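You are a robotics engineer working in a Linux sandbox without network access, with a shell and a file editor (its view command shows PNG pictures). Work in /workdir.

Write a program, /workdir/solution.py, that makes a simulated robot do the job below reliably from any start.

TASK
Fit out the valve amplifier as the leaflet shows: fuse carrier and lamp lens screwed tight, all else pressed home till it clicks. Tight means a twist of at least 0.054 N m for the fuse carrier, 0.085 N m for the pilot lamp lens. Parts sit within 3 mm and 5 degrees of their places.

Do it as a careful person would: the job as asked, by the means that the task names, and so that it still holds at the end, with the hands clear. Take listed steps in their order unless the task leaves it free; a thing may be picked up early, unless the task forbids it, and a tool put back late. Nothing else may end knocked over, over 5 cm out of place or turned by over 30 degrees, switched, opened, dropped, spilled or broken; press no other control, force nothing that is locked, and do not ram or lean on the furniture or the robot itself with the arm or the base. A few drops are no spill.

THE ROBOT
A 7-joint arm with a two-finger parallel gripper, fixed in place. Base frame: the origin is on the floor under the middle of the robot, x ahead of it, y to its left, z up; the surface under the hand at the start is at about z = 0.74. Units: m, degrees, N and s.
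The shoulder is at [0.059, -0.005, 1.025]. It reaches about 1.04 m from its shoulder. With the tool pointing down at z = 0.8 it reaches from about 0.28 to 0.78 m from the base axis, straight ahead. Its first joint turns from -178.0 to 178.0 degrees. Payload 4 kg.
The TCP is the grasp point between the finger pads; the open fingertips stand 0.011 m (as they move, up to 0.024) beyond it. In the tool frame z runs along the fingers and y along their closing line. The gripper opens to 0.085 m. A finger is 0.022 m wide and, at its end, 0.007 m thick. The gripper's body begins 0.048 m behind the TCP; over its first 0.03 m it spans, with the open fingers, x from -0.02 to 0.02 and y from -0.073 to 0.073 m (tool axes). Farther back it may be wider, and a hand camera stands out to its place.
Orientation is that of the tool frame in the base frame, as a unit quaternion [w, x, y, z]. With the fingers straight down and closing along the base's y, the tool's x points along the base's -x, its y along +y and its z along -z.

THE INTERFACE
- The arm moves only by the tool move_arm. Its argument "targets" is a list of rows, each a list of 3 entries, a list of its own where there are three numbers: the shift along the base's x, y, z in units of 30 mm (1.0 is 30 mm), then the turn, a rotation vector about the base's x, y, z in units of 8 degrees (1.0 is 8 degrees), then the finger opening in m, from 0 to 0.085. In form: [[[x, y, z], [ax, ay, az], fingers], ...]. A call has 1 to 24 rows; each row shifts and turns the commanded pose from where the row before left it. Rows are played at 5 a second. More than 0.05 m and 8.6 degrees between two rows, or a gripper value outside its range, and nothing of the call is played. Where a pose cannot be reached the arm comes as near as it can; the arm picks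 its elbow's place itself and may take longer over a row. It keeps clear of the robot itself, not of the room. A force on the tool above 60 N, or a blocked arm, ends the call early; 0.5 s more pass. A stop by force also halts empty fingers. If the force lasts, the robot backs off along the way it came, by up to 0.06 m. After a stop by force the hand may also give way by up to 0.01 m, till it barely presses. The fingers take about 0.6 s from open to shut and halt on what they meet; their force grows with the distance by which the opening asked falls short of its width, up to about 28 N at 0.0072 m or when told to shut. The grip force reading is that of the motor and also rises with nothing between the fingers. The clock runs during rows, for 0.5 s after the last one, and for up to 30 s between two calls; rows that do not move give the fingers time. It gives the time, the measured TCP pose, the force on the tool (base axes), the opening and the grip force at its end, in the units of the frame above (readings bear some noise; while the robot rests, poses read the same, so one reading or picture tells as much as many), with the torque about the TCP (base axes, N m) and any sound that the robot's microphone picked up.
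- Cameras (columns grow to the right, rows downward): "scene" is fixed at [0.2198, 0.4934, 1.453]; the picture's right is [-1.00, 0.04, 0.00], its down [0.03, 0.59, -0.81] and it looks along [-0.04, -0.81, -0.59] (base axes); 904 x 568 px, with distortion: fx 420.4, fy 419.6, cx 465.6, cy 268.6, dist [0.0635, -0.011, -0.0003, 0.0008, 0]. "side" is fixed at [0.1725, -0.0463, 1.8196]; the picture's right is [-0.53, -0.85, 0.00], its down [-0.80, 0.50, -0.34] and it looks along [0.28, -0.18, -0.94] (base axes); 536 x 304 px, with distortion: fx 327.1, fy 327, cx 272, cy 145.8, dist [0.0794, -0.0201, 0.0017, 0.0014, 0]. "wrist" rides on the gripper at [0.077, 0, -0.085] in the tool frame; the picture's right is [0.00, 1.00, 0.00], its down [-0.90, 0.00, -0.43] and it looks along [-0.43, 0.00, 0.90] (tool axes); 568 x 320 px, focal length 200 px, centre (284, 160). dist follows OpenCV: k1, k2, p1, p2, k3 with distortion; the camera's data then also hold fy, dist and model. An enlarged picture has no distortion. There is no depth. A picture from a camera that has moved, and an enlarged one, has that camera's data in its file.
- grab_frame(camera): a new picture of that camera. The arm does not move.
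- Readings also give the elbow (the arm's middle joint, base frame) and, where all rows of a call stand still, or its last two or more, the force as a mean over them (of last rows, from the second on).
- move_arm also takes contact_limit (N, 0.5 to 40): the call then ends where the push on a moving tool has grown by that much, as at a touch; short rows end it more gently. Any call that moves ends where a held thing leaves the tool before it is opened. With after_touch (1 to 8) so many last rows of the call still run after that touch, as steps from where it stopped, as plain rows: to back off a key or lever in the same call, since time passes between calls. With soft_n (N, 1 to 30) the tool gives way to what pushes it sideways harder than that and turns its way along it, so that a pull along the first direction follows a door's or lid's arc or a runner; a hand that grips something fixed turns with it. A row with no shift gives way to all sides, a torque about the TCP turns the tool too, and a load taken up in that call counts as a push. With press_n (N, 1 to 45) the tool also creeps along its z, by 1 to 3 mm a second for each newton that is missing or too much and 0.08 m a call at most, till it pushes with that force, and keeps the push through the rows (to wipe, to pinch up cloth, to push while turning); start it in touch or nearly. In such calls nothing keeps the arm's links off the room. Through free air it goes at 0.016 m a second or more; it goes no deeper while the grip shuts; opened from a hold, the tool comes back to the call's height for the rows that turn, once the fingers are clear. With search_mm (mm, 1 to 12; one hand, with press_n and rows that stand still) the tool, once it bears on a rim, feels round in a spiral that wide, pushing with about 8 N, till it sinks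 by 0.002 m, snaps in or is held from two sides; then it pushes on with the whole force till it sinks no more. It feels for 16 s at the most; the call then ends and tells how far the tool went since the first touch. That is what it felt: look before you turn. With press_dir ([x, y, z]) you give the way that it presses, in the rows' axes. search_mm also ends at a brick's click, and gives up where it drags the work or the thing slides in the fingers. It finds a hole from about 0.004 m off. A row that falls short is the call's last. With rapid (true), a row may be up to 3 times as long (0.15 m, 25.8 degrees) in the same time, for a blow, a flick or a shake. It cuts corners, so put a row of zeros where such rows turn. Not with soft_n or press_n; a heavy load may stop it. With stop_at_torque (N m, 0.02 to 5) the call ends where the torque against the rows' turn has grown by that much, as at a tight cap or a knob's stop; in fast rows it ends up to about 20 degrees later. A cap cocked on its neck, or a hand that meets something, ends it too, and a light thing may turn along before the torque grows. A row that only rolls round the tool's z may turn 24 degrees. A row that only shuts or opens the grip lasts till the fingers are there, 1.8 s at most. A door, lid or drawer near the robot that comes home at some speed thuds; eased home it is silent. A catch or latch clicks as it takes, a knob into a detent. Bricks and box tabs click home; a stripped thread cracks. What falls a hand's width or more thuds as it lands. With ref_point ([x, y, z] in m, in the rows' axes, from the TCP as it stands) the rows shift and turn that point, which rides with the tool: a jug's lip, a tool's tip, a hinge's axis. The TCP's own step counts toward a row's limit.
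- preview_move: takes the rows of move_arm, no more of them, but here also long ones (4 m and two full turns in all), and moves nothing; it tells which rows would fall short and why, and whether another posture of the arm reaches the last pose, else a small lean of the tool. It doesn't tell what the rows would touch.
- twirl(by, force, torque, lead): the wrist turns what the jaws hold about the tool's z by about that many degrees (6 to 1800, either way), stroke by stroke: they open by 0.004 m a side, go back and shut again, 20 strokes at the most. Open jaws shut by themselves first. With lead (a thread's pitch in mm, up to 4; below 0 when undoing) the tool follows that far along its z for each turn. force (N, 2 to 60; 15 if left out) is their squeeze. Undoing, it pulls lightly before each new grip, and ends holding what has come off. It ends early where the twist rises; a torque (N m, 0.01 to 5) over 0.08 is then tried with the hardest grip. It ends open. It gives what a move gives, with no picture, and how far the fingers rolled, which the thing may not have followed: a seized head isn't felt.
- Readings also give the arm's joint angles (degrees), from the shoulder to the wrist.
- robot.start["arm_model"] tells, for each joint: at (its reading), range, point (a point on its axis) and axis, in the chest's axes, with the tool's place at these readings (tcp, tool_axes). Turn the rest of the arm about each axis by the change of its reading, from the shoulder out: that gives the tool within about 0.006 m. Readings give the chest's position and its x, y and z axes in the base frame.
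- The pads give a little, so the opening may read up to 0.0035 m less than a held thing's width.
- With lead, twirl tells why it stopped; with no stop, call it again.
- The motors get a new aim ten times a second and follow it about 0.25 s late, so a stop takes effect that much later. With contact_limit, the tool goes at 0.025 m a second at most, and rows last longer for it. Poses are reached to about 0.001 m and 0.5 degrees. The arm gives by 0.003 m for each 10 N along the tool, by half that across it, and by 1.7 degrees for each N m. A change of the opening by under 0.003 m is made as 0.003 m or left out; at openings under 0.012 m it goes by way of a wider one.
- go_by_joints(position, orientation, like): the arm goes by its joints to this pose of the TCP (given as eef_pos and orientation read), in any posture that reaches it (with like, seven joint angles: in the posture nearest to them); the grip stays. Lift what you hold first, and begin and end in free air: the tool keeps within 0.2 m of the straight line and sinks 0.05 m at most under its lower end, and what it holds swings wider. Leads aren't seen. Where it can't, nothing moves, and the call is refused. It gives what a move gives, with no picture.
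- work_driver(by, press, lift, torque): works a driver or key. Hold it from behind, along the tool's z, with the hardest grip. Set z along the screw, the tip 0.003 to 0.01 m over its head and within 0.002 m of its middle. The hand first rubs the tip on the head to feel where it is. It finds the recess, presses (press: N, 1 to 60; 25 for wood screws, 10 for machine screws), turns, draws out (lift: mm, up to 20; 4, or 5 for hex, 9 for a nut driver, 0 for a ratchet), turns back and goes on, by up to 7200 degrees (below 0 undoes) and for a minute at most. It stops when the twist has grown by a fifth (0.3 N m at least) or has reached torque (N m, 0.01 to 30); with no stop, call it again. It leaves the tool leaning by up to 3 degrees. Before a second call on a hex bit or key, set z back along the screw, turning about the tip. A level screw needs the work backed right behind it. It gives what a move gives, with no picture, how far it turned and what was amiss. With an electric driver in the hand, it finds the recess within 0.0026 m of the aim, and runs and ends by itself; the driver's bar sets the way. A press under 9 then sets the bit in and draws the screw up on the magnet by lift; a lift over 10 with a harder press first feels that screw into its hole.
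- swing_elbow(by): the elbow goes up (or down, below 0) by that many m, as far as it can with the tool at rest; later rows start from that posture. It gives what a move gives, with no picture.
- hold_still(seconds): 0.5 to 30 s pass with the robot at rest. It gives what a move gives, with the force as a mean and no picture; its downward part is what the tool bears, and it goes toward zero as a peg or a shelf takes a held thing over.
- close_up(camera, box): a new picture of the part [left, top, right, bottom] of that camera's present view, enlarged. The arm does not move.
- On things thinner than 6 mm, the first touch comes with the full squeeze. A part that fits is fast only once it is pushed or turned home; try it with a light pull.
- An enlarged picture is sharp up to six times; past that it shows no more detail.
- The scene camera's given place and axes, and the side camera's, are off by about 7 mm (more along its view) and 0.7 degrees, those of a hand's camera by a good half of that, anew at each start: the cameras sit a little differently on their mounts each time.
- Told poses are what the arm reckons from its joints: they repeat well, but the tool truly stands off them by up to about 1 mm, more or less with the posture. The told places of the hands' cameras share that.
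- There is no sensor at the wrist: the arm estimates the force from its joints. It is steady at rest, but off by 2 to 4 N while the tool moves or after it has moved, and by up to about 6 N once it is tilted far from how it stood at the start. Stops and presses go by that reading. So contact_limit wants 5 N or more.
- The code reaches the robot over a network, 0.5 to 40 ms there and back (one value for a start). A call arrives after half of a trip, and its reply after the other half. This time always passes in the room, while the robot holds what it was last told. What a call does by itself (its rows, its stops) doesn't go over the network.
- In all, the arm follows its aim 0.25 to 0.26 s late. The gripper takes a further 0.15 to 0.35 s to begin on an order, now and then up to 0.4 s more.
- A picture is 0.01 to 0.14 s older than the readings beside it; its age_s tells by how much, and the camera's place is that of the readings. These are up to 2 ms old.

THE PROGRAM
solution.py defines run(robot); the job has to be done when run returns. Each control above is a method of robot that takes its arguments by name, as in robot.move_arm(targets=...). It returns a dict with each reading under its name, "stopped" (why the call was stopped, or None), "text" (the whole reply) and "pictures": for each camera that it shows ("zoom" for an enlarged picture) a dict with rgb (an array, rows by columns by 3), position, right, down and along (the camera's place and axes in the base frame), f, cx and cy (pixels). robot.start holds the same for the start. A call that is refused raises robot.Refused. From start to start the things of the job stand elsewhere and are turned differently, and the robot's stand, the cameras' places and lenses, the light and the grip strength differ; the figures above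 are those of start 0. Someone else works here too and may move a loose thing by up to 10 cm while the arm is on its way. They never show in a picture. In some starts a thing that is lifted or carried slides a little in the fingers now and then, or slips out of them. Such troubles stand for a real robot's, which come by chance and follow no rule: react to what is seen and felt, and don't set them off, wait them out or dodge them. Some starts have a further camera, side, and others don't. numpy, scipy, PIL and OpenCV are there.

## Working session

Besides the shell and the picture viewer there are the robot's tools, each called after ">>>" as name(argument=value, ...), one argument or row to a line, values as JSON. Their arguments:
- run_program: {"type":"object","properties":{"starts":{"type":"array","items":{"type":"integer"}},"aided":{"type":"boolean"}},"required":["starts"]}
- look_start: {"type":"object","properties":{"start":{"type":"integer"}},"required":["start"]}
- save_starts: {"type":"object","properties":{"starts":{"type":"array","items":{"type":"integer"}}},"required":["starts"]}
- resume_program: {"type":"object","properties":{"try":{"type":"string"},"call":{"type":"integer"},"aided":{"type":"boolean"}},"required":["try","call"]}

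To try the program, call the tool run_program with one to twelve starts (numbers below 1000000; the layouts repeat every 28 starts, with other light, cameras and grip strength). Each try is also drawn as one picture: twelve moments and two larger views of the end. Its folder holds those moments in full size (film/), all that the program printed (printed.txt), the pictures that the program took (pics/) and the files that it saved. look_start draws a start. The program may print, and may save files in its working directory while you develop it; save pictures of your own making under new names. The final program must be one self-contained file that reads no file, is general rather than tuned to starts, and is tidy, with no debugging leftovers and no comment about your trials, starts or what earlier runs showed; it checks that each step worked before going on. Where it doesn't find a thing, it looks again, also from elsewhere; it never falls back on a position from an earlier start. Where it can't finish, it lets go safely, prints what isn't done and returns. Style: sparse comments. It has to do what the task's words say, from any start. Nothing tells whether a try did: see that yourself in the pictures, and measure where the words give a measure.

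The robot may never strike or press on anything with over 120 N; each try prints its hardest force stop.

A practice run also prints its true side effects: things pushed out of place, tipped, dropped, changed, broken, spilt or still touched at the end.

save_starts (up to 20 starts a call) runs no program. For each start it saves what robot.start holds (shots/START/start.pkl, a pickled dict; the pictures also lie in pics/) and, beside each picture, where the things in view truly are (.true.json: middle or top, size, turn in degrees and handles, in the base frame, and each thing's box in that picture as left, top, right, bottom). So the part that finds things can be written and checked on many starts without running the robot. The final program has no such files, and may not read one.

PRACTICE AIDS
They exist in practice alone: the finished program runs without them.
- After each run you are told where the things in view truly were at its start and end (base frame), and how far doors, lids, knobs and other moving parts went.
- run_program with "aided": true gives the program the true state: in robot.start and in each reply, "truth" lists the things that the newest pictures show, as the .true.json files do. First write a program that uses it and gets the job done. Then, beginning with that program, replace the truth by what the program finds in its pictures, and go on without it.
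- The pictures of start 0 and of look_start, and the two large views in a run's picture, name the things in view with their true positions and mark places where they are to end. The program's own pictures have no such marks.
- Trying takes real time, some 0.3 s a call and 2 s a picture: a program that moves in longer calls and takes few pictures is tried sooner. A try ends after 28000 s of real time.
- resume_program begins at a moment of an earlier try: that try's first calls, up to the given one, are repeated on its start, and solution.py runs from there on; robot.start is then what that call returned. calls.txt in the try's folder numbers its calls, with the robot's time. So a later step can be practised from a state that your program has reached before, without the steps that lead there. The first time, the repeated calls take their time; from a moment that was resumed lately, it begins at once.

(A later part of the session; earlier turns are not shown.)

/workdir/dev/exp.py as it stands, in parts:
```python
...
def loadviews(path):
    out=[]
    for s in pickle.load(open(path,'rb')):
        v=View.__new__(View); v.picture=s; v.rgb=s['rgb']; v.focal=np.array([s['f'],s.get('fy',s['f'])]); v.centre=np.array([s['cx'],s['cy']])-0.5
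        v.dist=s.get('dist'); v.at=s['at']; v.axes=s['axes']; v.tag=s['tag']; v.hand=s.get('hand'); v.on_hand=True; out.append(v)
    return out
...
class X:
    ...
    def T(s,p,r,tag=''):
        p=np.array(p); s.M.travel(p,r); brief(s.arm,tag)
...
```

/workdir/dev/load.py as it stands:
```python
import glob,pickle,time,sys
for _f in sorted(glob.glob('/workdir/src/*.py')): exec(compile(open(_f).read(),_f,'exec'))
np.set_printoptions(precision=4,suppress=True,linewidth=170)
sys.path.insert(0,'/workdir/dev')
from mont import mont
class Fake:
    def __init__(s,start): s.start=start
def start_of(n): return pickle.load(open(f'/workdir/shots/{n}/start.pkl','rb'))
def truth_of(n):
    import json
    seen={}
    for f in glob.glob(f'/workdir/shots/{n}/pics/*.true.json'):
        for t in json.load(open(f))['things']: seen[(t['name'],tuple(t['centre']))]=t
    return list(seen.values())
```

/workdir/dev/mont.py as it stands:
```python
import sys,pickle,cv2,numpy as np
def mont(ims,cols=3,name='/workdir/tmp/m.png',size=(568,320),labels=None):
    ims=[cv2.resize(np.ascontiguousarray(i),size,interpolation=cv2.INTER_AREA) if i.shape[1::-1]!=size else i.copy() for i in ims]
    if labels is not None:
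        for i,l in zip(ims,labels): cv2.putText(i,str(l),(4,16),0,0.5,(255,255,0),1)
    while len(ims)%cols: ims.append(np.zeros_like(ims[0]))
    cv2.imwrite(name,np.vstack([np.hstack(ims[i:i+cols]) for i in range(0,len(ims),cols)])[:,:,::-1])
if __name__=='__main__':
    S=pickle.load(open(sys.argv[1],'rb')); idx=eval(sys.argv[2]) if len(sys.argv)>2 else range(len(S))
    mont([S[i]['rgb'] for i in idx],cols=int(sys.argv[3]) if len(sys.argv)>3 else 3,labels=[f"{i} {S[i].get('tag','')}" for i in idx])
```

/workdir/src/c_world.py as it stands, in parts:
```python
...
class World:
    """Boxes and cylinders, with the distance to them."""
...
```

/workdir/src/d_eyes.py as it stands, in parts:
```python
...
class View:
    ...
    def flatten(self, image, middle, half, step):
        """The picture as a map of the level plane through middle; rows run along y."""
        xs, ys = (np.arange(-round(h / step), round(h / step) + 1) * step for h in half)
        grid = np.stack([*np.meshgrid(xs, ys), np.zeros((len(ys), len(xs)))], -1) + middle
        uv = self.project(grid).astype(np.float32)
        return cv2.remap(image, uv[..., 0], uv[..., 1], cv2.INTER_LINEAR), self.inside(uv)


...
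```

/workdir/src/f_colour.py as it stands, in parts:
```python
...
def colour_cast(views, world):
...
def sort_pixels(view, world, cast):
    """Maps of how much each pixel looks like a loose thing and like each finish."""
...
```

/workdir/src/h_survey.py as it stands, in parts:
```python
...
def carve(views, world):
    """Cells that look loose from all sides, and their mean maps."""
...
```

>>> run_program(
  starts=[10,2,12,8,9],
  aided=true,
)

```text
start 10: the program ran to its end; ended at 255 s after 229 calls; force stops 0; side effects: none; picture: runs/014_start10/film.png
truly, at the start (base frame, m): valve shield middle [0.636, -0.108, 0.784], turned -135.0 degrees; small valve middle [0.776, -0.062, 0.79], turned -135.0 degrees; valve shield middle [0.656, 0.05, 0.754], turned -155.0 degrees; small valve middle [0.73, -0.109, 0.79], turned -135.0 degrees; fluted knob middle [0.207, -0.421, 0.749], turned 48.0 degrees; valve shield middle [0.581, -0.075, 0.754], turned 6.0 degrees; black-based power valve middle [0.678, -0.226, 0.791], turned 147.0 degrees; black-based power valve middle [0.744, -0.262, 0.769], turned -73.0 degrees; small valve middle [0.683, -0.156, 0.79], turned -135.0 degrees; brown-based rectifier valve middle [0.779, -0.158, 0.804], turned -135.0 degrees; fuse carrier middle [0.306, -0.688, 0.778], turned -135.0 degrees; pilot bulb middle [0.264, -0.646, 0.788], turned -135.0 degrees; fluted knob middle [0.088, -0.525, 0.749], turned 33.0 degrees; pilot lamp lens middle [0.122, -0.598, 0.755], turned -87.0 degrees; fluted knob middle [0.239, -0.45, 0.749], turned -159.0 degrees; fluted knob middle [0.164, -0.505, 0.749], turned 111.0 degrees
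truly, at the end (base frame, m): valve shield middle [0.622, -0.292, 0.834], turned -134.0 degrees; small valve middle [0.776, -0.062, 0.79], turned -135.0 degrees; valve shield middle [0.656, 0.05, 0.754], turned -155.0 degrees; small valve middle [0.73, -0.109, 0.79], turned -135.0 degrees; fluted knob middle [0.207, -0.421, 0.749], turned 48.0 degrees; valve shield middle [0.581, -0.075, 0.754], turned 6.0 degrees; black-based power valve middle [0.679, -0.226, 0.791], turned 143.0 degrees; black-based power valve middle [0.744, -0.262, 0.769], turned -73.0 degrees; small valve middle [0.623, -0.292, 0.833], turned -135.0 degrees; brown-based rectifier valve middle [0.779, -0.158, 0.804], turned -135.0 degrees; fuse carrier middle [0.396, -0.625, 0.791], turned 42.0 degrees; pilot bulb middle [0.264, -0.646, 0.788], turned -135.0 degrees; fluted knob middle [0.088, -0.525, 0.749], turned 33.0 degrees; pilot lamp lens middle [0.122, -0.598, 0.755], turned -87.0 degrees; fluted knob middle [0.239, -0.45, 0.749], turned -159.0 degrees; fluted knob middle [0.164, -0.505, 0.749], turned 111.0 degrees
27(4,-8) 855.1:28(4,-8) 855.0:30(5,-9) 854.5:31(4,-9)
   foot 804.2
   TRUTH small valve [-117.4  -13.1  832.4] tilt 1 yaw -135.0 [0.805, 0.86] {}
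above shield 136.1 [-258.  -133.4  872.7] F [ 0.6  0.1 -1.2] T [0.21, -0.13, -0.09] w 0.0496 0.1 J [ -3  46  15  70 -11  66 -27] 
down 138.7 [-257.  -134.1  812.9] F [-0.8  0.4  0.2] T [0.03, 0.16, -0.09] w 0.0496 0.1 J [ -4  50  14  73 -12  58 -26] 
shut 139.8 [-257.2 -133.6  813.2] F [-0.7 -0.6  0.3] T [-0.08, -0.18, 0.01] w 0.0275 35.5 J [ -4  50  14  74 -12  57 -26] 
up 141.3 [-257.1 -133.7  853.1] F [-1.6 -0.6 -0.3] T [-0.13, -0.05, 0.08] w 0.0275 35.7 J [ -4  47  14  71 -12  63 -26] 
over 143.2 [-117.4  -11.6  943.9] F [-1.2 -0.1 -0.6] T [-0.09, 0.08, -0.05] w 0.0275 35.8 J [-22  50  14  48 -11  83 -12] 
slid 146.4 [-118.8  -12.7  884.3] F [-1.8 -1.1  0.6] T [-0.31, 0.02, 0.04] w 0.0275 35.6 J [-22  52  14  55 -11  74 -11] 
   curve 883.5:-1 882.5:-1 881.3:-2 880.4:-1 880.3:0 880.3:1 880.3:3 880.3:4 880.3:6 880.2:7 880.1:8 880.0:9 880.0:10 879.9:12 879.8:13 879.5:13 879.5:15 879.2:16 879.2:16 878.4:16 876.8:16 876.4:16 875.5:17 874.2:16 873.9:17 873.0:17 872.5:18 871.5:18 870.9:19 870.6:19 869.8:21 869.4:21 850.5:10* 850.5:-2(3,-1) 850.5:-0(3,-1) 850.5:1(3,-2) 850.5:2(4,-2) 850.5:3(4,-2) 850.4:4(4,-3) 850.4:6(4,-3)
   foot 791.5
   TRUTH valve shield [-117.4  -13.1  833.4] tilt 0 yaw -134.0 [0.804, 0.864] {}
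above handle 198.0 [250.2  20.1 891. ] F [-0.9  0.2 -0.5] T [-0.12, 0.09, 0.16] w 0.0346 0.1 J [-56  57  13  43 -11  81  21] 
down 200.6 [249.6  19.7 830. ] F [ 0.1 -0.4 -0.6] T [-0.01, -0.04, 0.12] w 0.0346 0.0 J [-56  60  12  48 -11  73  21] 
shut 201.9 [249.8  19.6 830.8] F [-0.4 -0.6 -0. ] T [-0.07, 0.0, 0.02] w 0.0115 35.7 J [-56  60  12  49 -11  72  21] 
up 203.8 [250.1  20.  890.8] F [-1.6 -0.1 -1.3] T [-0.15, 0.05, 0.07] w 0.0115 35.5 J [-57  57  12  44 -11  80  21] 
over handle 205.3 [165.3  -0.1 931.7] F [-1.3  0.3 -1.6] T [-0.14, 0.1, -0.02] w 0.0115 35.5 J [-48  49  13  53 -10  79  14] 
   curve 880.5:-0 879.5:0 878.5:1 878.0:0 876.2:-1 875.3:-0 875.0:-0 873.8:-0 872.4:-1 871.1:-0 870.9:-0 870.1:1 870.1:3 870.1:4 870.0:6 870.0:7 870.0:8 870.0:10 869.9:11(0,-3) 869.9:12(1,-3) 869.8:13 869.7:14 868.5:15(-0,-5)* 868.5:17(-0,-7) 868.5:18(-0,-7) 868.4:20(-0,-8) 868.4:21(-0,-8) 868.0:22(-1,-8) 867.1:22(-1,-8) 866.7:21(-1,-7) 866.0:21(-2,-6) 864.9:21(-1,-7) 864.0:22(-2,-6) 863.2:22(-1,-5) 862.5:22(-2,-4) 861.1:22(-1,-4) 860.5:22(-1,-4) 859.4:22(-1,-4) 858.4:22(-1,-4) 857.3:22(-1,-4)
   foot 846.5

start 2: the program ran to its end; ended at 190 s after 164 calls; force stops 0; side effects: none; picture: runs/014_start2/film.png
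truly, at the start (base frame, m): valve shield middle [0.214, 0.6, 0.784], turned -45.0 degrees; small valve middle [0.168, 0.741, 0.79], turned -45.0 degrees; valve shield middle [0.146, 0.531, 0.754], turned -89.0 degrees; small valve middle [0.215, 0.694, 0.79], turned -45.0 degrees; fluted knob middle [0.493, 0.243, 0.749], turned 156.0 degrees; valve shield middle [0.046, 0.644, 0.754], turned 104.0 degrees; black-based power valve middle [0.218, 0.791, 0.797], turned -45.0 degrees; black-based power valve middle [0.351, 0.673, 0.77], turned -133.0 degrees; small valve middle [0.262, 0.648, 0.79], turned -45.0 degrees; brown-based rectifier valve middle [0.264, 0.744, 0.804], turned -45.0 degrees; fuse carrier middle [0.77, 0.146, 0.749], turned -136.0 degrees; pilot bulb middle [0.752, 0.229, 0.788], turned -45.0 degrees; fluted knob middle [0.7, 0.075, 0.749], turned 47.0 degrees; pilot lamp lens middle [0.593, 0.13, 0.755], turned 89.0 degrees; fluted knob middle [0.55, 0.191, 0.749], turned -68.0 degrees; fluted knob middle [0.547, 0.272, 0.763], turned -109.0 degrees
truly, at the end (base frame, m): valve shield middle [0.398, 0.586, 0.834], turned -33.0 degrees; small valve middle [0.168, 0.741, 0.79], turned -45.0 degrees; valve shield middle [0.146, 0.531, 0.754], turned -89.0 degrees; small valve middle [0.215, 0.695, 0.79], turned -45.0 degrees; fluted knob middle [0.493, 0.243, 0.749], turned 156.0 degrees; valve shield middle [0.046, 0.644, 0.754], turned 104.0 degrees; black-based power valve middle [0.218, 0.791, 0.797], turned -45.0 degrees; black-based power valve middle [0.353, 0.671, 0.769], turned -56.0 degrees; small valve middle [0.399, 0.587, 0.833], turned -44.0 degrees; brown-based rectifier valve middle [0.264, 0.744, 0.804], turned -45.0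 degrees; fuse carrier middle [0.77, 0.146, 0.749], turned -136.0 degrees; pilot bulb middle [0.752, 0.229, 0.788], turned -45.0 degrees; fluted knob middle [0.7, 0.075, 0.749], turned 47.0 degrees; pilot lamp lens middle [0.593, 0.13, 0.755], turned 89.0 degrees; fluted knob middle [0.55, 0.191, 0.749], turned -68.0 degrees; fluted knob middle [0.547, 0.272, 0.763], turned -109.0 degrees
.0:28(0,-9) 855.0:29(0,-10) 854.9:31(0,-10)
   foot 804.6
   TRUTH small valve [-118.4  -11.6  832.7] tilt 1 yaw -44.0 [0.805, 0.86] {}
above shield 70.6 [-258.5 -132.3  871.5] F [0.6 1.4 0.4] T [-0.18, 0.27, 0.01] w 0.0506 0.1 J [ 75  51  -1  60   1  69 -31] 
down 73.1 [-258.3 -132.4  812.6] F [0.1 2.1 1.2] T [-0.08, 0.06, 0.22] w 0.0506 0.0 J [ 75  54  -1  64   1  62 -31] 
shut 74.9 [-258.2 -132.5  813.6] F [-0.9  1.   1. ] T [-0.23, -0.2, 0.18] w 0.0275 35.8 J [ 75  54  -1  64   1  62 -31] 
up 76.4 [-258.1 -132.5  853.8] F [-1.2  0.8 -0.4] T [-0.18, -0.14, -0.11] w 0.0275 35.7 J [ 75  52  -1  61   1  67 -31] 
over 78.4 [-117.7  -10.4  943.8] F [-1.6  0.4 -1. ] T [-0.54, -0.2, -0.14] w 0.0272 35.7 J [ 60  60  -1  27   1  93 -15] 
slid 81.6 [-118.1  -10.9  883.8] F [-0.7  3.7  1. ] T [-0.64, 0.2, 0.25] w 0.0272 36.0 J [ 60  60  -1  37   1  83 -15] 
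   curve 883.0:-0 881.9:0 880.8:0 880.9:0 880.0:1 880.0:3 880.0:4 880.0:5 880.0:7 880.0:8 879.9:9 879.9:9 879.7:10 879.7:11 879.6:12 879.5:13 879.2:14 879.1:15 878.9:16 878.8:18 878.7:18 878.6:19 878.5:20 878.4:21 878.3:22 878.3:23 878.2:24 878.1:25 877.9:25 857.2:4(1,-4)* 857.2:6(2,-7) 857.2:7(2,-7) 857.2:9(2,-7) 857.2:10(2,-8) 857.2:11(2,-8) 857.2:13(3,-9) 857.1:14(3,-9) 857.1:15(3,-9) 857.1:16(3,-10) 857.1:18(3,-10)
   foot 798.2
   TRUTH valve shield [-118.4  -11.6  833.7] tilt 0 yaw -34.0 [0.804, 0.864] {}
above handle 133.3 [249.7  19.6 890.2] F [-3.   1.9 -0.6] T [-0.46, 0.16, 0.08] w 0.0339 0.1 J [29 72 -1 11  1 98 16] 
down 136.0 [249.6  20.2 830.1] F [-0.2  1.2  1.9] T [-0.08, -0.03, 0.12] w 0.0339 0.0 J [29 71 -1 22  2 86 15] 
shut 137.1 [249.5  20.2 830.3] F [-0.3  1.1  1.9] T [-0.06, -0.03, 0.13] w 0.0115 35.9 J [29 71 -2 22  2 86 15] 
up 139.0 [249.7  20.  890.5] F [-0.8  1.4 -0.8] T [-0.27, -0.01, 0.1] w 0.0115 35.6 J [29 73 -1  8  1 99 16] 
over handle 140.6 [166.    1.4 931.1] F [ 1.1  1.9 -3.7] T [0.16, 0.33, 0.03] w 0.0115 36.0 J [35 60 -2 30  2 91  9] 
   curve 881.4:-0 879.9:-0 879.0:1 878.6:2 875.9:1 875.1:1 875.2:1 873.4:2 872.7:1 871.1:0 871.3:0 870.1:0 869.6:2 869.6:4 869.6:5(-3,-2) 869.6:6(-3,-2) 869.6:7(-3,-2) 869.6:8(-3,-2) 869.6:9(-3,-3) 869.5:10(-3,-3) 869.5:12(-3,-4) 869.4:13(-3,-4) 869.2:14(-3,-4) 869.2:15(-3,-6) 869.2:16(-3,-5) 869.2:18(-3,-7) 869.1:19(-3,-6) 869.1:20(-3,-7) 868.8:21(-3,-8) 867.7:21(-3,-8) 867.0:21(-3,-8) 866.1:21(-3,-7) 863.9:20(-3,-7)* 863.6:20(-3,-8) 863.1:21(-3,-8) 862.2:21(-2,-7) 861.7:21(-3,-7) 860.2:22(-2,-8) 859.6:23(-2,-8) 858.4:22(-3,-8)
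   foot 847.9

start 12: the program ran to its end; ended at 190 s after 164 calls; force stops 0; side effects: none; picture: runs/014_start12/film.png
truly, at the start (base frame, m): valve shield middle [0.6, -0.144, 0.784], turned -135.0 degrees; small valve middle [0.741, -0.098, 0.79], turned -135.0 degrees; valve shield middle [0.584, -0.013, 0.754], turned -31.0 degrees; small valve middle [0.694, -0.144, 0.79], turned -135.0 degrees; fluted knob middle [0.303, -0.518, 0.763], turned -4.0 degrees; valve shield middle [0.518, -0.121, 0.754], turned 171.0 degrees; black-based power valve middle [0.791, -0.147, 0.797], turned -135.0 degrees; black-based power valve middle [0.76, -0.353, 0.77], turned 140.0 degrees; small valve middle [0.648, -0.191, 0.79], turned -135.0 degrees; brown-based rectifier valve middle [0.928, -0.112, 0.758], turned -3.0 degrees; fuse carrier middle [0.207, -0.76, 0.749], turned -74.0 degrees; pilot bulb middle [0.228, -0.681, 0.788], turned -135.0 degrees; fluted knob middle [0.052, -0.571, 0.749], turned -92.0 degrees; pilot lamp lens middle [0.113, -0.559, 0.752], turned 35.0 degrees; fluted knob middle [0.142, -0.496, 0.749], turned -68.0 degrees; fluted knob middle [0.217, -0.381, 0.749], turned -108.0 degrees
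truly, at the end (base frame, m): valve shield middle [0.587, -0.332, 0.851], turned -135.0 degrees; small valve middle [0.741, -0.098, 0.79], turned -135.0 degrees; valve shield middle [0.584, -0.013, 0.754], turned -31.0 degrees; small valve middle [0.694, -0.144, 0.79], turned -135.0 degrees; fluted knob middle [0.303, -0.518, 0.763], turned -4.0 degrees; valve shield middle [0.518, -0.121, 0.754], turned 171.0 degrees; black-based power valve middle [0.791, -0.147, 0.797], turned -135.0 degrees; black-based power valve middle [0.758, -0.355, 0.769], turned -143.0 degrees; small valve middle [0.587, -0.329, 0.833], turned -135.0 degrees; brown-based rectifier valve middle [0.928, -0.112, 0.758], turned -3.0 degrees; fuse carrier middle [0.207, -0.76, 0.749], turned -74.0 degrees; pilot bulb middle [0.228, -0.681, 0.788], turned -135.0 degrees; fluted knob middle [0.052, -0.571, 0.749], turned -92.0 degrees; pilot lamp lens middle [0.113, -0.559, 0.752], turned 35.0 degrees; fluted knob middle [0.142, -0.496, 0.749], turned -68.0 degrees; fluted knob middle [0.217, -0.381, 0.749], turned -108.0 degrees
-119.4  -11.2  832.9] tilt 1 yaw -135.0 [0.805, 0.86] {}
above shield 68.8 [-257.9 -133.8  873.1] F [ 0.8 -0.4  1.5] T [0.12, -0.27, 0.15] w 0.0503 0.0 J [-15  42   1  77  -1  61 -30] 
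down 71.4 [-258.4 -134.4  812.2] F [1.1 1.1 1.2] T [0.22, 0.0, 0.25] w 0.0503 0.0 J [-14  47   1  81  -1  53 -29] 
shut 73.4 [-258.5 -134.2  812.7] F [1.2 2.3 0.7] T [0.44, 0.18, 0.14] w 0.0275 36.5 J [-14  47   1  80  -1  53 -29] 
up 75.0 [-258.3 -134.1  853.2] F [1.6 0.6 1.2] T [0.47, -0.12, 0.02] w 0.0275 36.8 J [-14  44   1  78  -1  58 -29] 
over 76.9 [-116.3  -12.   943.1] F [-0.6  2.5 -0.5] T [0.55, 0.36, 0.06] w 0.0275 36.5 J [-32  47   2  53  -2  80 -12] 
slid 80.1 [-117.   -12.2  884.5] F [1.5 0.8 0.9] T [0.44, -0.12, 0.26] w 0.0275 36.0 J [-32  50   0  59   0  71 -13] 
   curve 883.9:0 882.6:0 882.5:0 880.8:1 879.9:1 879.8:2(-4,-1) 879.8:3(-4,-1) 879.8:5(-3,-2) 879.8:6(-3,-2) 879.8:8(-3,-3) 879.7:9(-3,-3) 879.7:10(-3,-4) 879.6:12(-3,-4) 879.6:13(-3,-5) 879.5:14(-3,-4) 879.5:15(-3,-4) 879.2:16(-2,-4) 878.9:17(-0,-4) 878.6:18 878.4:19(-2,-2) 877.3:19(-1,-3) 876.2:19 874.6:18(-1,-4) 874.6:18(-1,-4) 873.2:18(-2,-3) 872.1:19 871.4:18 870.6:18(-3,-1) 869.4:18 868.6:18 868.0:18 866.6:17(-3,-2) 866.3:17(-3,-2) 865.0:19(-1,-3) 864.9:20 862.2:19 862.0:19 861.3:19 860.5:19 859.5:17
   foot 800.6
   TRUTH valve shield [-117.3   -7.7  850.9] tilt 3 yaw -135.0 [0.82, 0.882] {}
above handle 132.2 [250.2  19.6 889.9] F [0.3 2.7 1.3] T [0.39, 0.13, 0.17] w 0.0343 0.1 J [-65  59   2  38  -1  83  20] 
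down 134.8 [249.6  20.4 830.7] F [0.4 0.1 1.6] T [0.12, -0.21, 0.1] w 0.0343 0.1 J [-64  62   2  43  -1  75  20] 
shut 136.1 [249.7  20.3 830.8] F [0.7 0.1 1.7] T [0.13, -0.22, 0.11] w 0.0116 36.7 J [-64  62   2  44  -1  75  20] 
up 138.0 [249.6  19.7 890.6] F [ 0.6 -0.6 -1.2] T [0.27, -0.25, 0.12] w 0.0116 36.5 J [-64  59   2  38  -2  83  20] 
over handle 139.6 [168.5  -0.2 931.4] F [-0.1  0.8  0.1] T [0.19, -0.02, 0.1] w 0.0116 36.6 J [-58  50   2  50  -1  80  14] 
   curve 880.0:1 879.9:1 879.2:2 879.1:4 876.4:2 875.3:0 874.9:-0 873.3:0 872.2:1 872.0:1 870.7:-0 870.3:1 870.2:3 870.0:4 870.0:6 870.0:7(-0,-3) 869.9:8 869.9:9(-1,-3) 869.8:11 869.7:12(-1,-4) 868.6:12(-2,-4)* 868.6:14(-4,-5) 868.6:15(-3,-5) 868.5:17(-4,-6) 868.5:18(-4,-6) 868.5:20(-4,-7) 868.1:21(-3,-7) 867.8:21(-3,-8) 866.8:20(-3,-8) 866.2:21(-2,-8) 865.4:21(-3,-8) 864.5:21(-3,-8) 863.3:22(-3,-7) 863.3:22(-3,-7) 862.0:22(-4,-6) 861.3:22(-5,-6) 860.2:23(-6,-6) 859.5:22(-5,-6) 858.2:21(-4,-7) 857.9:21(-4,-4)
   foot 847.3

start 8: the program ran to its end; ended at 127 s after 109 calls; force stops 0; side effects: none; picture: runs/014_start8/film.png
truly, at the start (base frame, m): valve shield middle [0.713, 0.059, 0.754], turned -53.0 degrees; small valve middle [0.812, -0.027, 0.79], turned -135.0 degrees; valve shield middle [0.645, -0.011, 0.754], turned 12.0 degrees; small valve middle [0.765, -0.074, 0.79], turned -135.0 degrees; fluted knob middle [0.277, -0.382, 0.749], turned -64.0 degrees; valve shield middle [0.612, -0.023, 0.754], turned 179.0 degrees; black-based power valve middle [0.861, -0.076, 0.797], turned -135.0 degrees; black-based power valve middle [0.768, -0.17, 0.797], turned -135.0 degrees; small valve middle [0.718, -0.12, 0.79], turned -135.0 degrees; brown-based rectifier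 valve middle [0.815, -0.123, 0.804], turned -135.0 degrees; fuse carrier middle [0.32, -0.73, 0.749], turned -56.0 degrees; pilot bulb middle [0.299, -0.61, 0.788], turned -135.0 degrees; fluted knob middle [0.234, -0.457, 0.755], turned 142.0 degrees; pilot lamp lens middle [0.193, -0.603, 0.755], turned -74.0 degrees; fluted knob middle [0.343, -0.438, 0.763], turned 147.0 degrees; fluted knob middle [0.122, -0.487, 0.749], turned 23.0 degrees
truly, at the end (base frame, m): valve shield middle [0.713, 0.059, 0.754], turned -53.0 degrees; small valve middle [0.812, -0.027, 0.79], turned -135.0 degrees; valve shield middle [0.645, -0.011, 0.754], turned 12.0 degrees; small valve middle [0.765, -0.074, 0.79], turned -135.0 degrees; fluted knob middle [0.277, -0.382, 0.749], turned -64.0 degrees; valve shield middle [0.612, -0.023, 0.754], turned 179.0 degrees; black-based power valve middle [0.861, -0.076, 0.797], turned -135.0 degrees; black-based power valve middle [0.76, -0.169, 0.797], turned -137.0 degrees; small valve middle [0.658, -0.258, 0.833], turned -135.0 degrees; brown-based rectifier valve middle [0.815, -0.123, 0.804], turned -135.0 degrees; fuse carrier middle [0.32, -0.73, 0.749], turned -56.0 degrees; fluted knob middle [0.234, -0.457, 0.755], turned 142.0 degrees; pilot lamp lens middle [0.193, -0.603, 0.755], turned -74.0 degrees; fluted knob middle [0.343, -0.438, 0.763], turned 147.0 degrees; fluted knob middle [0.122, -0.487, 0.749], turned 23.0 degrees; fluted knob middle [0.32, -0.357, 0.75], turned 84.0 degrees
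-0.2, -0.12, 0.12] w 0.0424 0.1 J [-10  62   2  47  -2  71 -34] 
shut 13.2 [-257.7  -64.2  812.5] F [-0.4 -2.6  1. ] T [-0.19, -0.18, 0.07] w 0.0213 32.6 J [-10  62   2  47  -2  71 -34] 
up 14.8 [-257.8  -63.5  852.4] F [-1.7 -0.6 -0.3] T [-0.2, 0.11, 0.0] w 0.0213 32.7 J [-10  60   2  44  -2  76 -34] 
over small 16.5 [-117.7   -8.9  923.3] F [-0.1  0.1  1. ] T [0.2, 0.19, -0.03] w 0.0213 32.6 J [-23  54   2  44  -1  82 -21] 
   curve 872.4:-0 871.0:-0 870.0:-0 868.6:-1 867.7:-1 867.8:-1 866.3:-1 865.2:-1 864.2:-1 863.7:0 863.7:1 863.7:3(-0,-3) 862.6:4(-1,-3) 862.2:4(-1,-3) 861.4:5(-1,-4) 861.3:5(-1,-4) 861.2:7(-1,-4) 861.0:8(-1,-5) 860.9:9(-0,-5) 860.7:10(-0,-6) 860.7:11(-0,-6) 860.5:12(0,-6) 859.1:12(0,-6) 858.9:13(0,-7) 858.7:14(0,-7) 858.5:16(1,-7) 858.4:16(1,-7) 858.3:17(1,-8) 855.2:15(1,-7)* 855.2:16(1,-8) 855.2:17(1,-8) 855.2:18(2,-9) 855.2:19(2,-9) 855.2:21(2,-10) 855.2:22(2,-10) 855.2:23(2,-10) 855.1:25(2,-11) 855.1:26(3,-10) 855.1:27(3,-12) 855.0:28(3,-11)
   foot 804.7
   TRUTH small valve [-119.6  -10.6  832.9] tilt 3 yaw -135.0 [0.805, 0.861] {}
above power 69.0 [-220.6   11.5  895.8] F [ 0.1 -0.2 -0.9] T [0.06, 0.11, -0.16] w 0.0515 0.1 J [-16  75   4   2  -4 103 -28] ['out of reach, approached as far as the arm can: row 4 (row 4: joint 4 at its end (1 is at the shoulder); short by 0.02 m and 0.0 degrees)']
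down 72.4 [-262.     6.7  838.9] F [-2.9  1.5 10.6] T [0.32, 0.19, 0.1] w 0.0551 3.4 J [-14  80   4   1  -4  98 -31] 
shut 74.2 [-260.     6.8  838.8] F [-1.6  0.9 10.2] T [0.0, 0.15, 0.19] w 0.0515 20.4 J [-14  79   4   3  -4  97 -31] 
up 76.6 [-256.8    4.1  858.1] F [ 1.  -1.4  0.5] T [-0.02, -0.06, 0.0] w 0.0221 32.2 J [-13  78  13   2 -13  99 -31] ['out of reach, approached as far as the arm can: row 3 (row 3: joint 4 at its end (1 is at the shoulder); short by 0.007 m and 0.0 degrees)', 'stopped in row 3: the held thing left the tool; the commanded pose is now the measured one']
over power 77.8 [-211.4   10.   895.2] F [-0.1 -2.1  1. ] T [-0.11, -0.23, -0.09] w 0.0 23.5 J [-15  67  13  20 -13  93 -28] ['stopped in row 3: the held thing left the tool; the commanded pose is now the measured one']
   curve 883.8:0 882.9:0 881.8:-0 880.8:0 879.7:0 878.7:0 877.7:0 876.6:0 875.6:-0 874.9:0 873.7:1 872.6:0 871.8:1 870.6:1 869.5:0 868.3:1 867.4:1 866.6:1 865.3:1 864.5:1 863.8:1 863.5:1 861.6:2 860.5:2 859.5:2 858.5:2 857.4:2 856.6:2 856.7:2 854.4:2 853.5:2 852.4:2 852.4:2 850.8:2 849.7:2 848.6:3 847.7:2 846.5:2 845.3:2 844.5:2
   foot 770.7

start 9: the program ran to its end; ended at 133 s after 109 calls; force stops 0; side effects: none; picture: runs/014_start9/film.png
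truly, at the start (base frame, m): valve shield middle [0.629, -0.05, 0.754], turned 136.0 degrees; small valve middle [0.812, -0.027, 0.79], turned -135.0 degrees; valve shield middle [0.602, 0.014, 0.754], turned 140.0 degrees; small valve middle [0.765, -0.074, 0.79], turned -135.0 degrees; fluted knob middle [0.322, -0.291, 0.749], turned 2.0 degrees; valve shield middle [0.734, 0.107, 0.754], turned 45.0 degrees; black-based power valve middle [0.861, -0.076, 0.797], turned -135.0 degrees; black-based power valve middle [0.768, -0.17, 0.797], turned -135.0 degrees; small valve middle [0.718, -0.12, 0.79], turned -135.0 degrees; brown-based rectifier valve middle [0.815, -0.123, 0.804], turned -135.0 degrees; fuse carrier middle [0.252, -0.669, 0.749], turned 107.0 degrees; pilot bulb middle [0.299, -0.61, 0.788], turned -135.0 degrees; fluted knob middle [0.362, -0.451, 0.763], turned -43.0 degrees; pilot lamp lens middle [0.336, -0.392, 0.769], turned 30.0 degrees; fluted knob middle [0.157, -0.454, 0.749], turned 61.0 degrees; fluted knob middle [0.137, -0.519, 0.749], turned 143.0 degrees
truly, at the end (base frame, m): valve shield middle [0.629, -0.05, 0.754], turned 136.0 degrees; small valve middle [0.812, -0.027, 0.79], turned -135.0 degrees; valve shield middle [0.602, 0.014, 0.754], turned 140.0 degrees; small valve middle [0.765, -0.074, 0.79], turned -135.0 degrees; fluted knob middle [0.322, -0.291, 0.749], turned 2.0 degrees; valve shield middle [0.734, 0.107, 0.754], turned 45.0 degrees; black-based power valve middle [0.861, -0.076, 0.797], turned -135.0 degrees; black-based power valve middle [0.545, -0.377, 0.838], turned -135.0 degrees; small valve middle [0.657, -0.257, 0.833], turned -134.0 degrees; brown-based rectifier valve middle [0.815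, -0.123, 0.804], turned -135.0 degrees; fuse carrier middle [0.252, -0.669, 0.749], turned 107.0 degrees; pilot bulb middle [0.299, -0.61, 0.788], turned -135.0 degrees; fluted knob middle [0.362, -0.451, 0.763], turned -43.0 degrees; pilot lamp lens middle [0.336, -0.392, 0.769], turned 30.0 degrees; fluted knob middle [0.157, -0.454, 0.749], turned 61.0 degrees; fluted knob middle [0.137, -0.519, 0.749], turned 143.0 degrees
.6 -0.4  1.5] T [-0.18, -0.11, 0.06] w 0.0429 0.1 J [-10  62   2  46  -2  72 -34] 
shut 15.2 [-258.1  -63.5  812.6] F [ 0.4 -0.5  1.4] T [-0.19, -0.09, 0.06] w 0.0209 43.7 J [-10  62   2  46  -2  72 -34] 
up 16.8 [-258.1  -63.5  852.9] F [ 0.5 -0.2 -1.5] T [-0.05, -0.18, -0.02] w 0.0209 43.8 J [-10  60   2  43  -2  77 -34] 
over small 18.6 [-115.1  -12.3  923.5] F [ 0.3 -0.3 -0.1] T [-0.17, 0.0, -0.02] w 0.0209 44.4 J [-23  53   2  45  -2  82 -21] 
   curve 871.7:-0 870.5:-0 869.5:-0 868.3:-0 867.3:-0 866.4:-0 866.5:-0 865.2:0 864.7:1 864.7:3 864.7:5 864.7:6 862.1:4 861.9:3 861.8:4 861.6:5 861.2:6 861.2:7 861.0:8 860.8:10 859.9:10 859.7:11 859.4:12 859.4:13 859.0:14 858.7:15(0,-3) 855.3:13* 855.3:13 855.3:15 855.3:16(0,-3) 855.3:17(1,-4) 855.3:19(1,-4) 855.3:20(1,-5) 855.3:21(1,-5) 855.3:23(1,-6) 855.3:24(2,-6) 855.3:25(2,-7) 855.3:27(2,-7) 855.2:28(2,-8) 855.2:29(2,-8)
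   foot 804.8
   TRUTH small valve [-116.9  -10.8  831.9] tilt 0 yaw -134.0 [0.805, 0.86] {}
above power 72.0 [-219.5   11.6  895.9] F [1.8 1.  1.1] T [0.17, -0.13, 0.04] w 0.0513 0.1 J [-16  75   3   2  -3 103 -28] ['out of reach, approached as far as the arm can: row 4 (row 4: joint 4 at its end (1 is at the shoulder); short by 0.021 m and 0.0 degrees)']
down 74.9 [-257.9    5.3  828.5] F [ 0.6 -1.3  0.1] T [-0.16, -0.24, 0.02] w 0.0513 0.1 J [-13  81   3   1  -3  98 -31] 
shut 76.7 [-257.9    5.4  828.7] F [ 0.6 -1.2  0.3] T [-0.14, -0.21, 0.03] w 0.0288 43.6 J [-13  81   3   1  -3  98 -31] 
up 79.3 [-256.8    3.6  855. ] F [-0.5 -0.8 -1.4] T [-0.28, -0.09, 0.0] w 0.0288 43.8 J [-13  78  16   2 -15 100 -31] ['out of reach, approached as far as the arm can: row 3 (row 3: joint 4 at its end (1 is at the shoulder); short by 0.008 m and 0.0 degrees)']
over power 81.9 [ 45.6  -6.1 934.3] F [ 0.4 -0.8 -0.4] T [-0.13, -0.11, 0.07] w 0.0288 43.3 J [-32  47  15  56 -12  78   0] 
   curve 884.3:0 883.1:0 882.0:1 880.8:1 881.0:1 880.1:1 880.1:2(2,-3) 879.3:3 879.0:4 878.5:5(2,-3) 878.0:6 877.6:7(2,-3) 877.1:7 874.6:6 874.5:7(2,-3) 874.5:8 874.2:10(2,-4) 874.1:10(1,-4) 873.8:12(2,-5) 873.7:12(2,-4) 873.6:13(1,-4) 873.0:15(2,-6) 872.9:16(2,-5) 872.7:17(2,-6) 872.7:17(2,-6) 872.4:19(2,-6) 872.2:20(2,-6) 868.9:17(1,-5)* 868.9:18(2,-6) 868.9:20(2,-7) 868.9:21(2,-7) 868.8:23(2,-8) 868.8:24(2,-8) 868.8:26(2,-9) 868.8:27(2,-9) 868.8:28(2,-10) 868.8:30(2,-10) 868.8:31(2,-11) 868.8:32(2,-10) 868.8:34(2,-12)
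   foot 794.9
   TRUTH black-based power valve [ 47.2  -5.3 837.9] tilt 3 yaw -135.0 [0.796, 0.88] {}
```

```bash
cd /workdir; grep -E "curve|twirl|TRUTH|foot" runs/014_start10/printed.txt | head -14 | cut -c1-700; for n in 2 12; do grep -E "curve" runs/014_start$n/printed.txt | head -1 | cut -c1-700; done; python3 - <<'E'
import sys; sys.path.insert(0,'dev')
import pickle
from mont import mont
ims=[];lab=[]
for n in (10,12,9):
    S=pickle.load(open(f'runs/014_start{n}/shots.pkl','rb'))
    for s in S:
        if s['tag']=='held' or True: ims.append(s['rgb']); lab.append((n,s['tag']))
print(len(ims)); mont([ims[i] for i in (1,2,4,5,7,8,10,11,17,20,25,26)],4,labels=[lab[i] for i in (1,2,4,5,7,8,10,11,17,20,25,26)],size=(480,270))
E
```

```text
   curve 865.9:-1 864.0:-1 861.9:1 859.8:-0 857.8:-1 855.7:-1 853.8:-1 851.9:-1 850.0:-1 847.4:-2 846.4:-2 843.7:0 841.6:-0 839.7:1 837.9:1 835.6:-1 833.9:0 831.3:0 829.8:-0 827.9:0 825.9:0 824.0:0 821.8:0 820.0:-1 818.0:-0 816.0:-1 813.8:0 811.9:0 810.0:-0 808.1:0 806.1:-0 803.6:-1 801.8:-0 799.8:0 797.7:-0 795.6:-0 794.0:-0 791.8:-0 789.9:0 787.6:-1
   foot 731.7
   TRUTH fuse carrier [277.9  62.4 790.4] tilt 180 yaw 42.0 [0.769, 0.813] {}
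twirl 0.075 66.0 [198.9  73.4 787.7] F [-0.9  0.5 -0.4] T [0.07, 0.11, 0.1] w 0.0 24.4 J [-52  69  14  35 -14  76  14] ['fingers rolled: 0.0', 'strokes: 0', 'stopped: the jaws are shut, and hold nothing']
   TRUTH fuse carrier [277.9  62.4 790.4] tilt 180 yaw 42.0 [0.769, 0.813] {}
twirl 0.12 68.0 [198.9  73.4 787.7] F [-0.9  0.5 -0.4] T [0.02, 0.1, 0.1] w 0.0 24.9 J [-52  69  14  35 -14  76  14] ['fingers rolled: 0.0', 'strokes: 0', 'stopped: the jaws are shut, and hold nothing']
   TRUTH fuse carrier [277.9  62.4 790.4] tilt 180 yaw 42.0 [0.769, 0.813] {}
twirl 0.2 70.1 [198.9  73.4 787.7] F [-0.9  0.5 -0.4] T [0.04, 0.09, 0.1] w 0.0 24.3 J [-52  69  14  35 -14  76  14] ['fingers rolled: 0.0', 'strokes: 0', 'stopped: the jaws are shut, and hold nothing']
   TRUTH fuse carrier [277.9  62.4 790.4] tilt 180 yaw 42.0 [0.769, 0.813] {}
   curve 871.2:0 870.5:0 869.3:0 868.2:0 866.9:0 867.1:0 865.9:-0 864.8:-2 863.7:-1 863.4:1 863.0:3 862.8:3 862.4:4(3,-1) 861.9:4(3,-1) 861.4:6(3,-1) 861.1:7(3,-2) 860.9:8(3,-2) 860.8:9(3,-3) 860.6:10(4,-3) 860.0:11(4,-3) 859.7:11(3,-4) 859.5:13(4,-4) 858.9:14(4,-5) 858.8:14(4,-5) 858.6:15(4,-5) 855.2:13(3,-3)* 855.2:13(3,-3) 855.2:15(3,-3) 855.2:16(3,-4) 855.2:17(3,-4) 855.2:19(3,-5) 855.2:20(3,-5) 855.2:22(4,-6) 855.2:23(4,-6) 855.2:24(4,-7) 855.2:26(4,-7) 855.1:27(4,-8) 855.1:28(4,-8) 855.0:30(5,-9) 854.5:31(4,-9)
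   foot 804.2
   TRUTH small valve [-117.4  -13.1  832.4] tilt 1 yaw -135.0 [0.805, 0.86] {}
   curve 883.5:-1 882.5:-1 881.3:-2 880.4:-1 880.3:0 880.3:1 880.3:3 880.3:4 880.3:6 880.2:7 880.1:8 880.0:9 880.0:10 879.9:12 879.8:13 879.5:13 879.5:15 879.2:16 879.2:16 878.4:16 876.8:16 876.4:16 875.5:17 874.2:16 873.9:17 873.0:17 872.5:18 871.5:18 870.9:19 870.6:19 869.8:21 869.4:21 850.5:10* 850.5:-2(3,-1) 850.5:-0(3,-1) 850.5:1(3,-2) 850.5:2(4,-2) 850.5:3(4,-2) 850.4:4(4,-3) 850.4:6(4,-3)
   foot 791.5
   curve 872.1:-0 871.1:1 869.9:0 868.7:1 867.7:1 866.7:1 866.9:1 865.3:1 864.0:2 863.4:1 862.6:1 862.5:2(-4,1) 862.0:3(-3,-1) 861.4:5(-3,-1) 861.4:5(-4,-0) 861.2:7(-3,-1) 861.0:8(-3,-2) 860.5:9(-2,-2) 860.3:10(-3,-3) 860.3:10(-3,-2) 860.1:11(-2,-3) 859.3:11(-1,-3) 859.1:12(-0,-4) 858.8:12(-1,-4) 858.5:14(0,-5) 858.4:14(-0,-5) 858.2:15(0,-5) 855.1:15(-1,-5)* 855.1:17(-1,-5) 855.1:18(-1,-6) 855.1:19(-1,-6) 855.1:21(-1,-7) 855.1:22(-1,-7) 855.0:23(-1,-8) 855.0:24(-0,-8) 855.0:26(-0,-8) 855.0:27(-0,-9) 855.0:28(0,-9) 855.0:29(0,-10) 854.9:31(0,-10)
   curve 872.1:1 870.9:-0 870.0:0 869.0:0 867.5:1 866.7:0 866.8:0 864.8:-0 864.1:1 864.1:1 863.4:3 863.3:3 862.8:4 862.5:5 861.8:6 861.8:7 861.6:8 861.3:10 860.9:11 860.7:12 859.8:13 859.8:13 859.5:14 859.2:16 858.9:17 855.3:14* 855.3:15 855.3:16 855.3:17 855.3:19 855.3:20(-0,-3) 855.3:22(-0,-4) 855.3:23(-0,-5) 855.2:25(0,-5) 855.2:26(-0,-4) 855.2:27(0,-6) 855.2:28(0,-5) 855.2:30(0,-6) 855.1:31(0,-6) 855.0:32(0,-6)
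27
```

View /workdir/tmp/m.png

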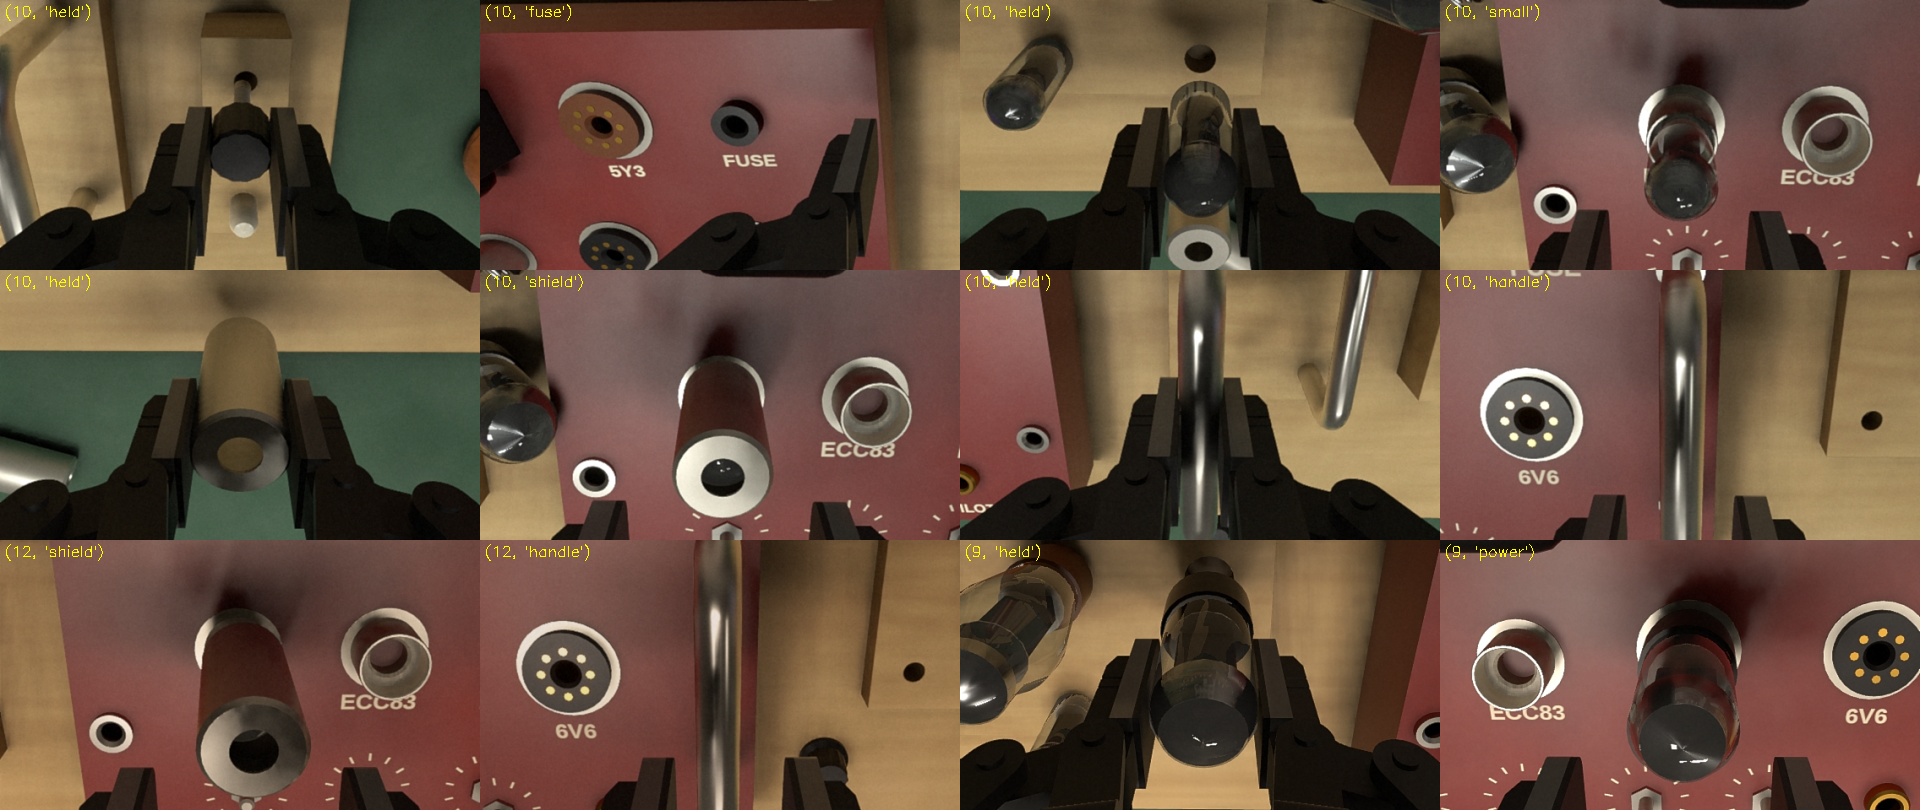

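```bash
cd /workdir; grep -n "over " runs/014_start10/printed.txt | head -1 | cut -c1-400; cat > dev/t11.py <<'E'
exec(open('/workdir/dev/exp.py').read())
ims=[]
for n in (0,4,12):
    W=World(); V=loadviews(f'data/{n}/shots.pkl')[:20]; cast=colour_cast(V[::4],W)
    for v in V: sort_pixels(v,W,cast)
    cells,maps=carve(V,W); cloth=maps[:,0]-maps[:,1:].sum(1)>0.6; c=cells[cloth]
    vol=np.zeros(FIELD_CELLS,bool); vol[tuple(c.T)]=1
    H=np.zeros(FIELD_CELLS[:2]); np.maximum.at(H,(c[:,0],c[:,1]),c[:,2]+1)
    H2=np.cumprod(ndimage.binary_closing(np.pad(vol,((0,0),(0,0),(2,0)),mode='edge'),np.ones((3,3,3)))[:,:,2:],2).sum(2)
    acc=0;cnt=0
    for v in V:
        f,s=v.flatten(v.rgb.astype(np.float32),FIELD_LOW+np.array([220,117,0])*CELL,(220*CELL,117*CELL),CELL); acc=acc+f*s[...,None]; cnt=cnt+s[...,None]
    ims+=[(acc/np.maximum(cnt,1)).astype(np.uint8)[::-1]]+[cv2.applyColorMap((h.T[::-1]*5).astype(np.uint8),cv2.COLORMAP_TURBO)[...,::-1] for h in (H,H2)]
mont(ims,3,size=(640,342))
E
python3 dev/t11.py
```

```text
6:over 18.0 [199.3  73.3 876.5] F [-1.4 -0.7  0.7] T [-0.11, 0.05, -0.1] w 0.0 24.8 J [-53  66  15  26 -14  88  13] ['stopped in row 5: the held thing left the tool; the commanded pose is now the measured one']
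```

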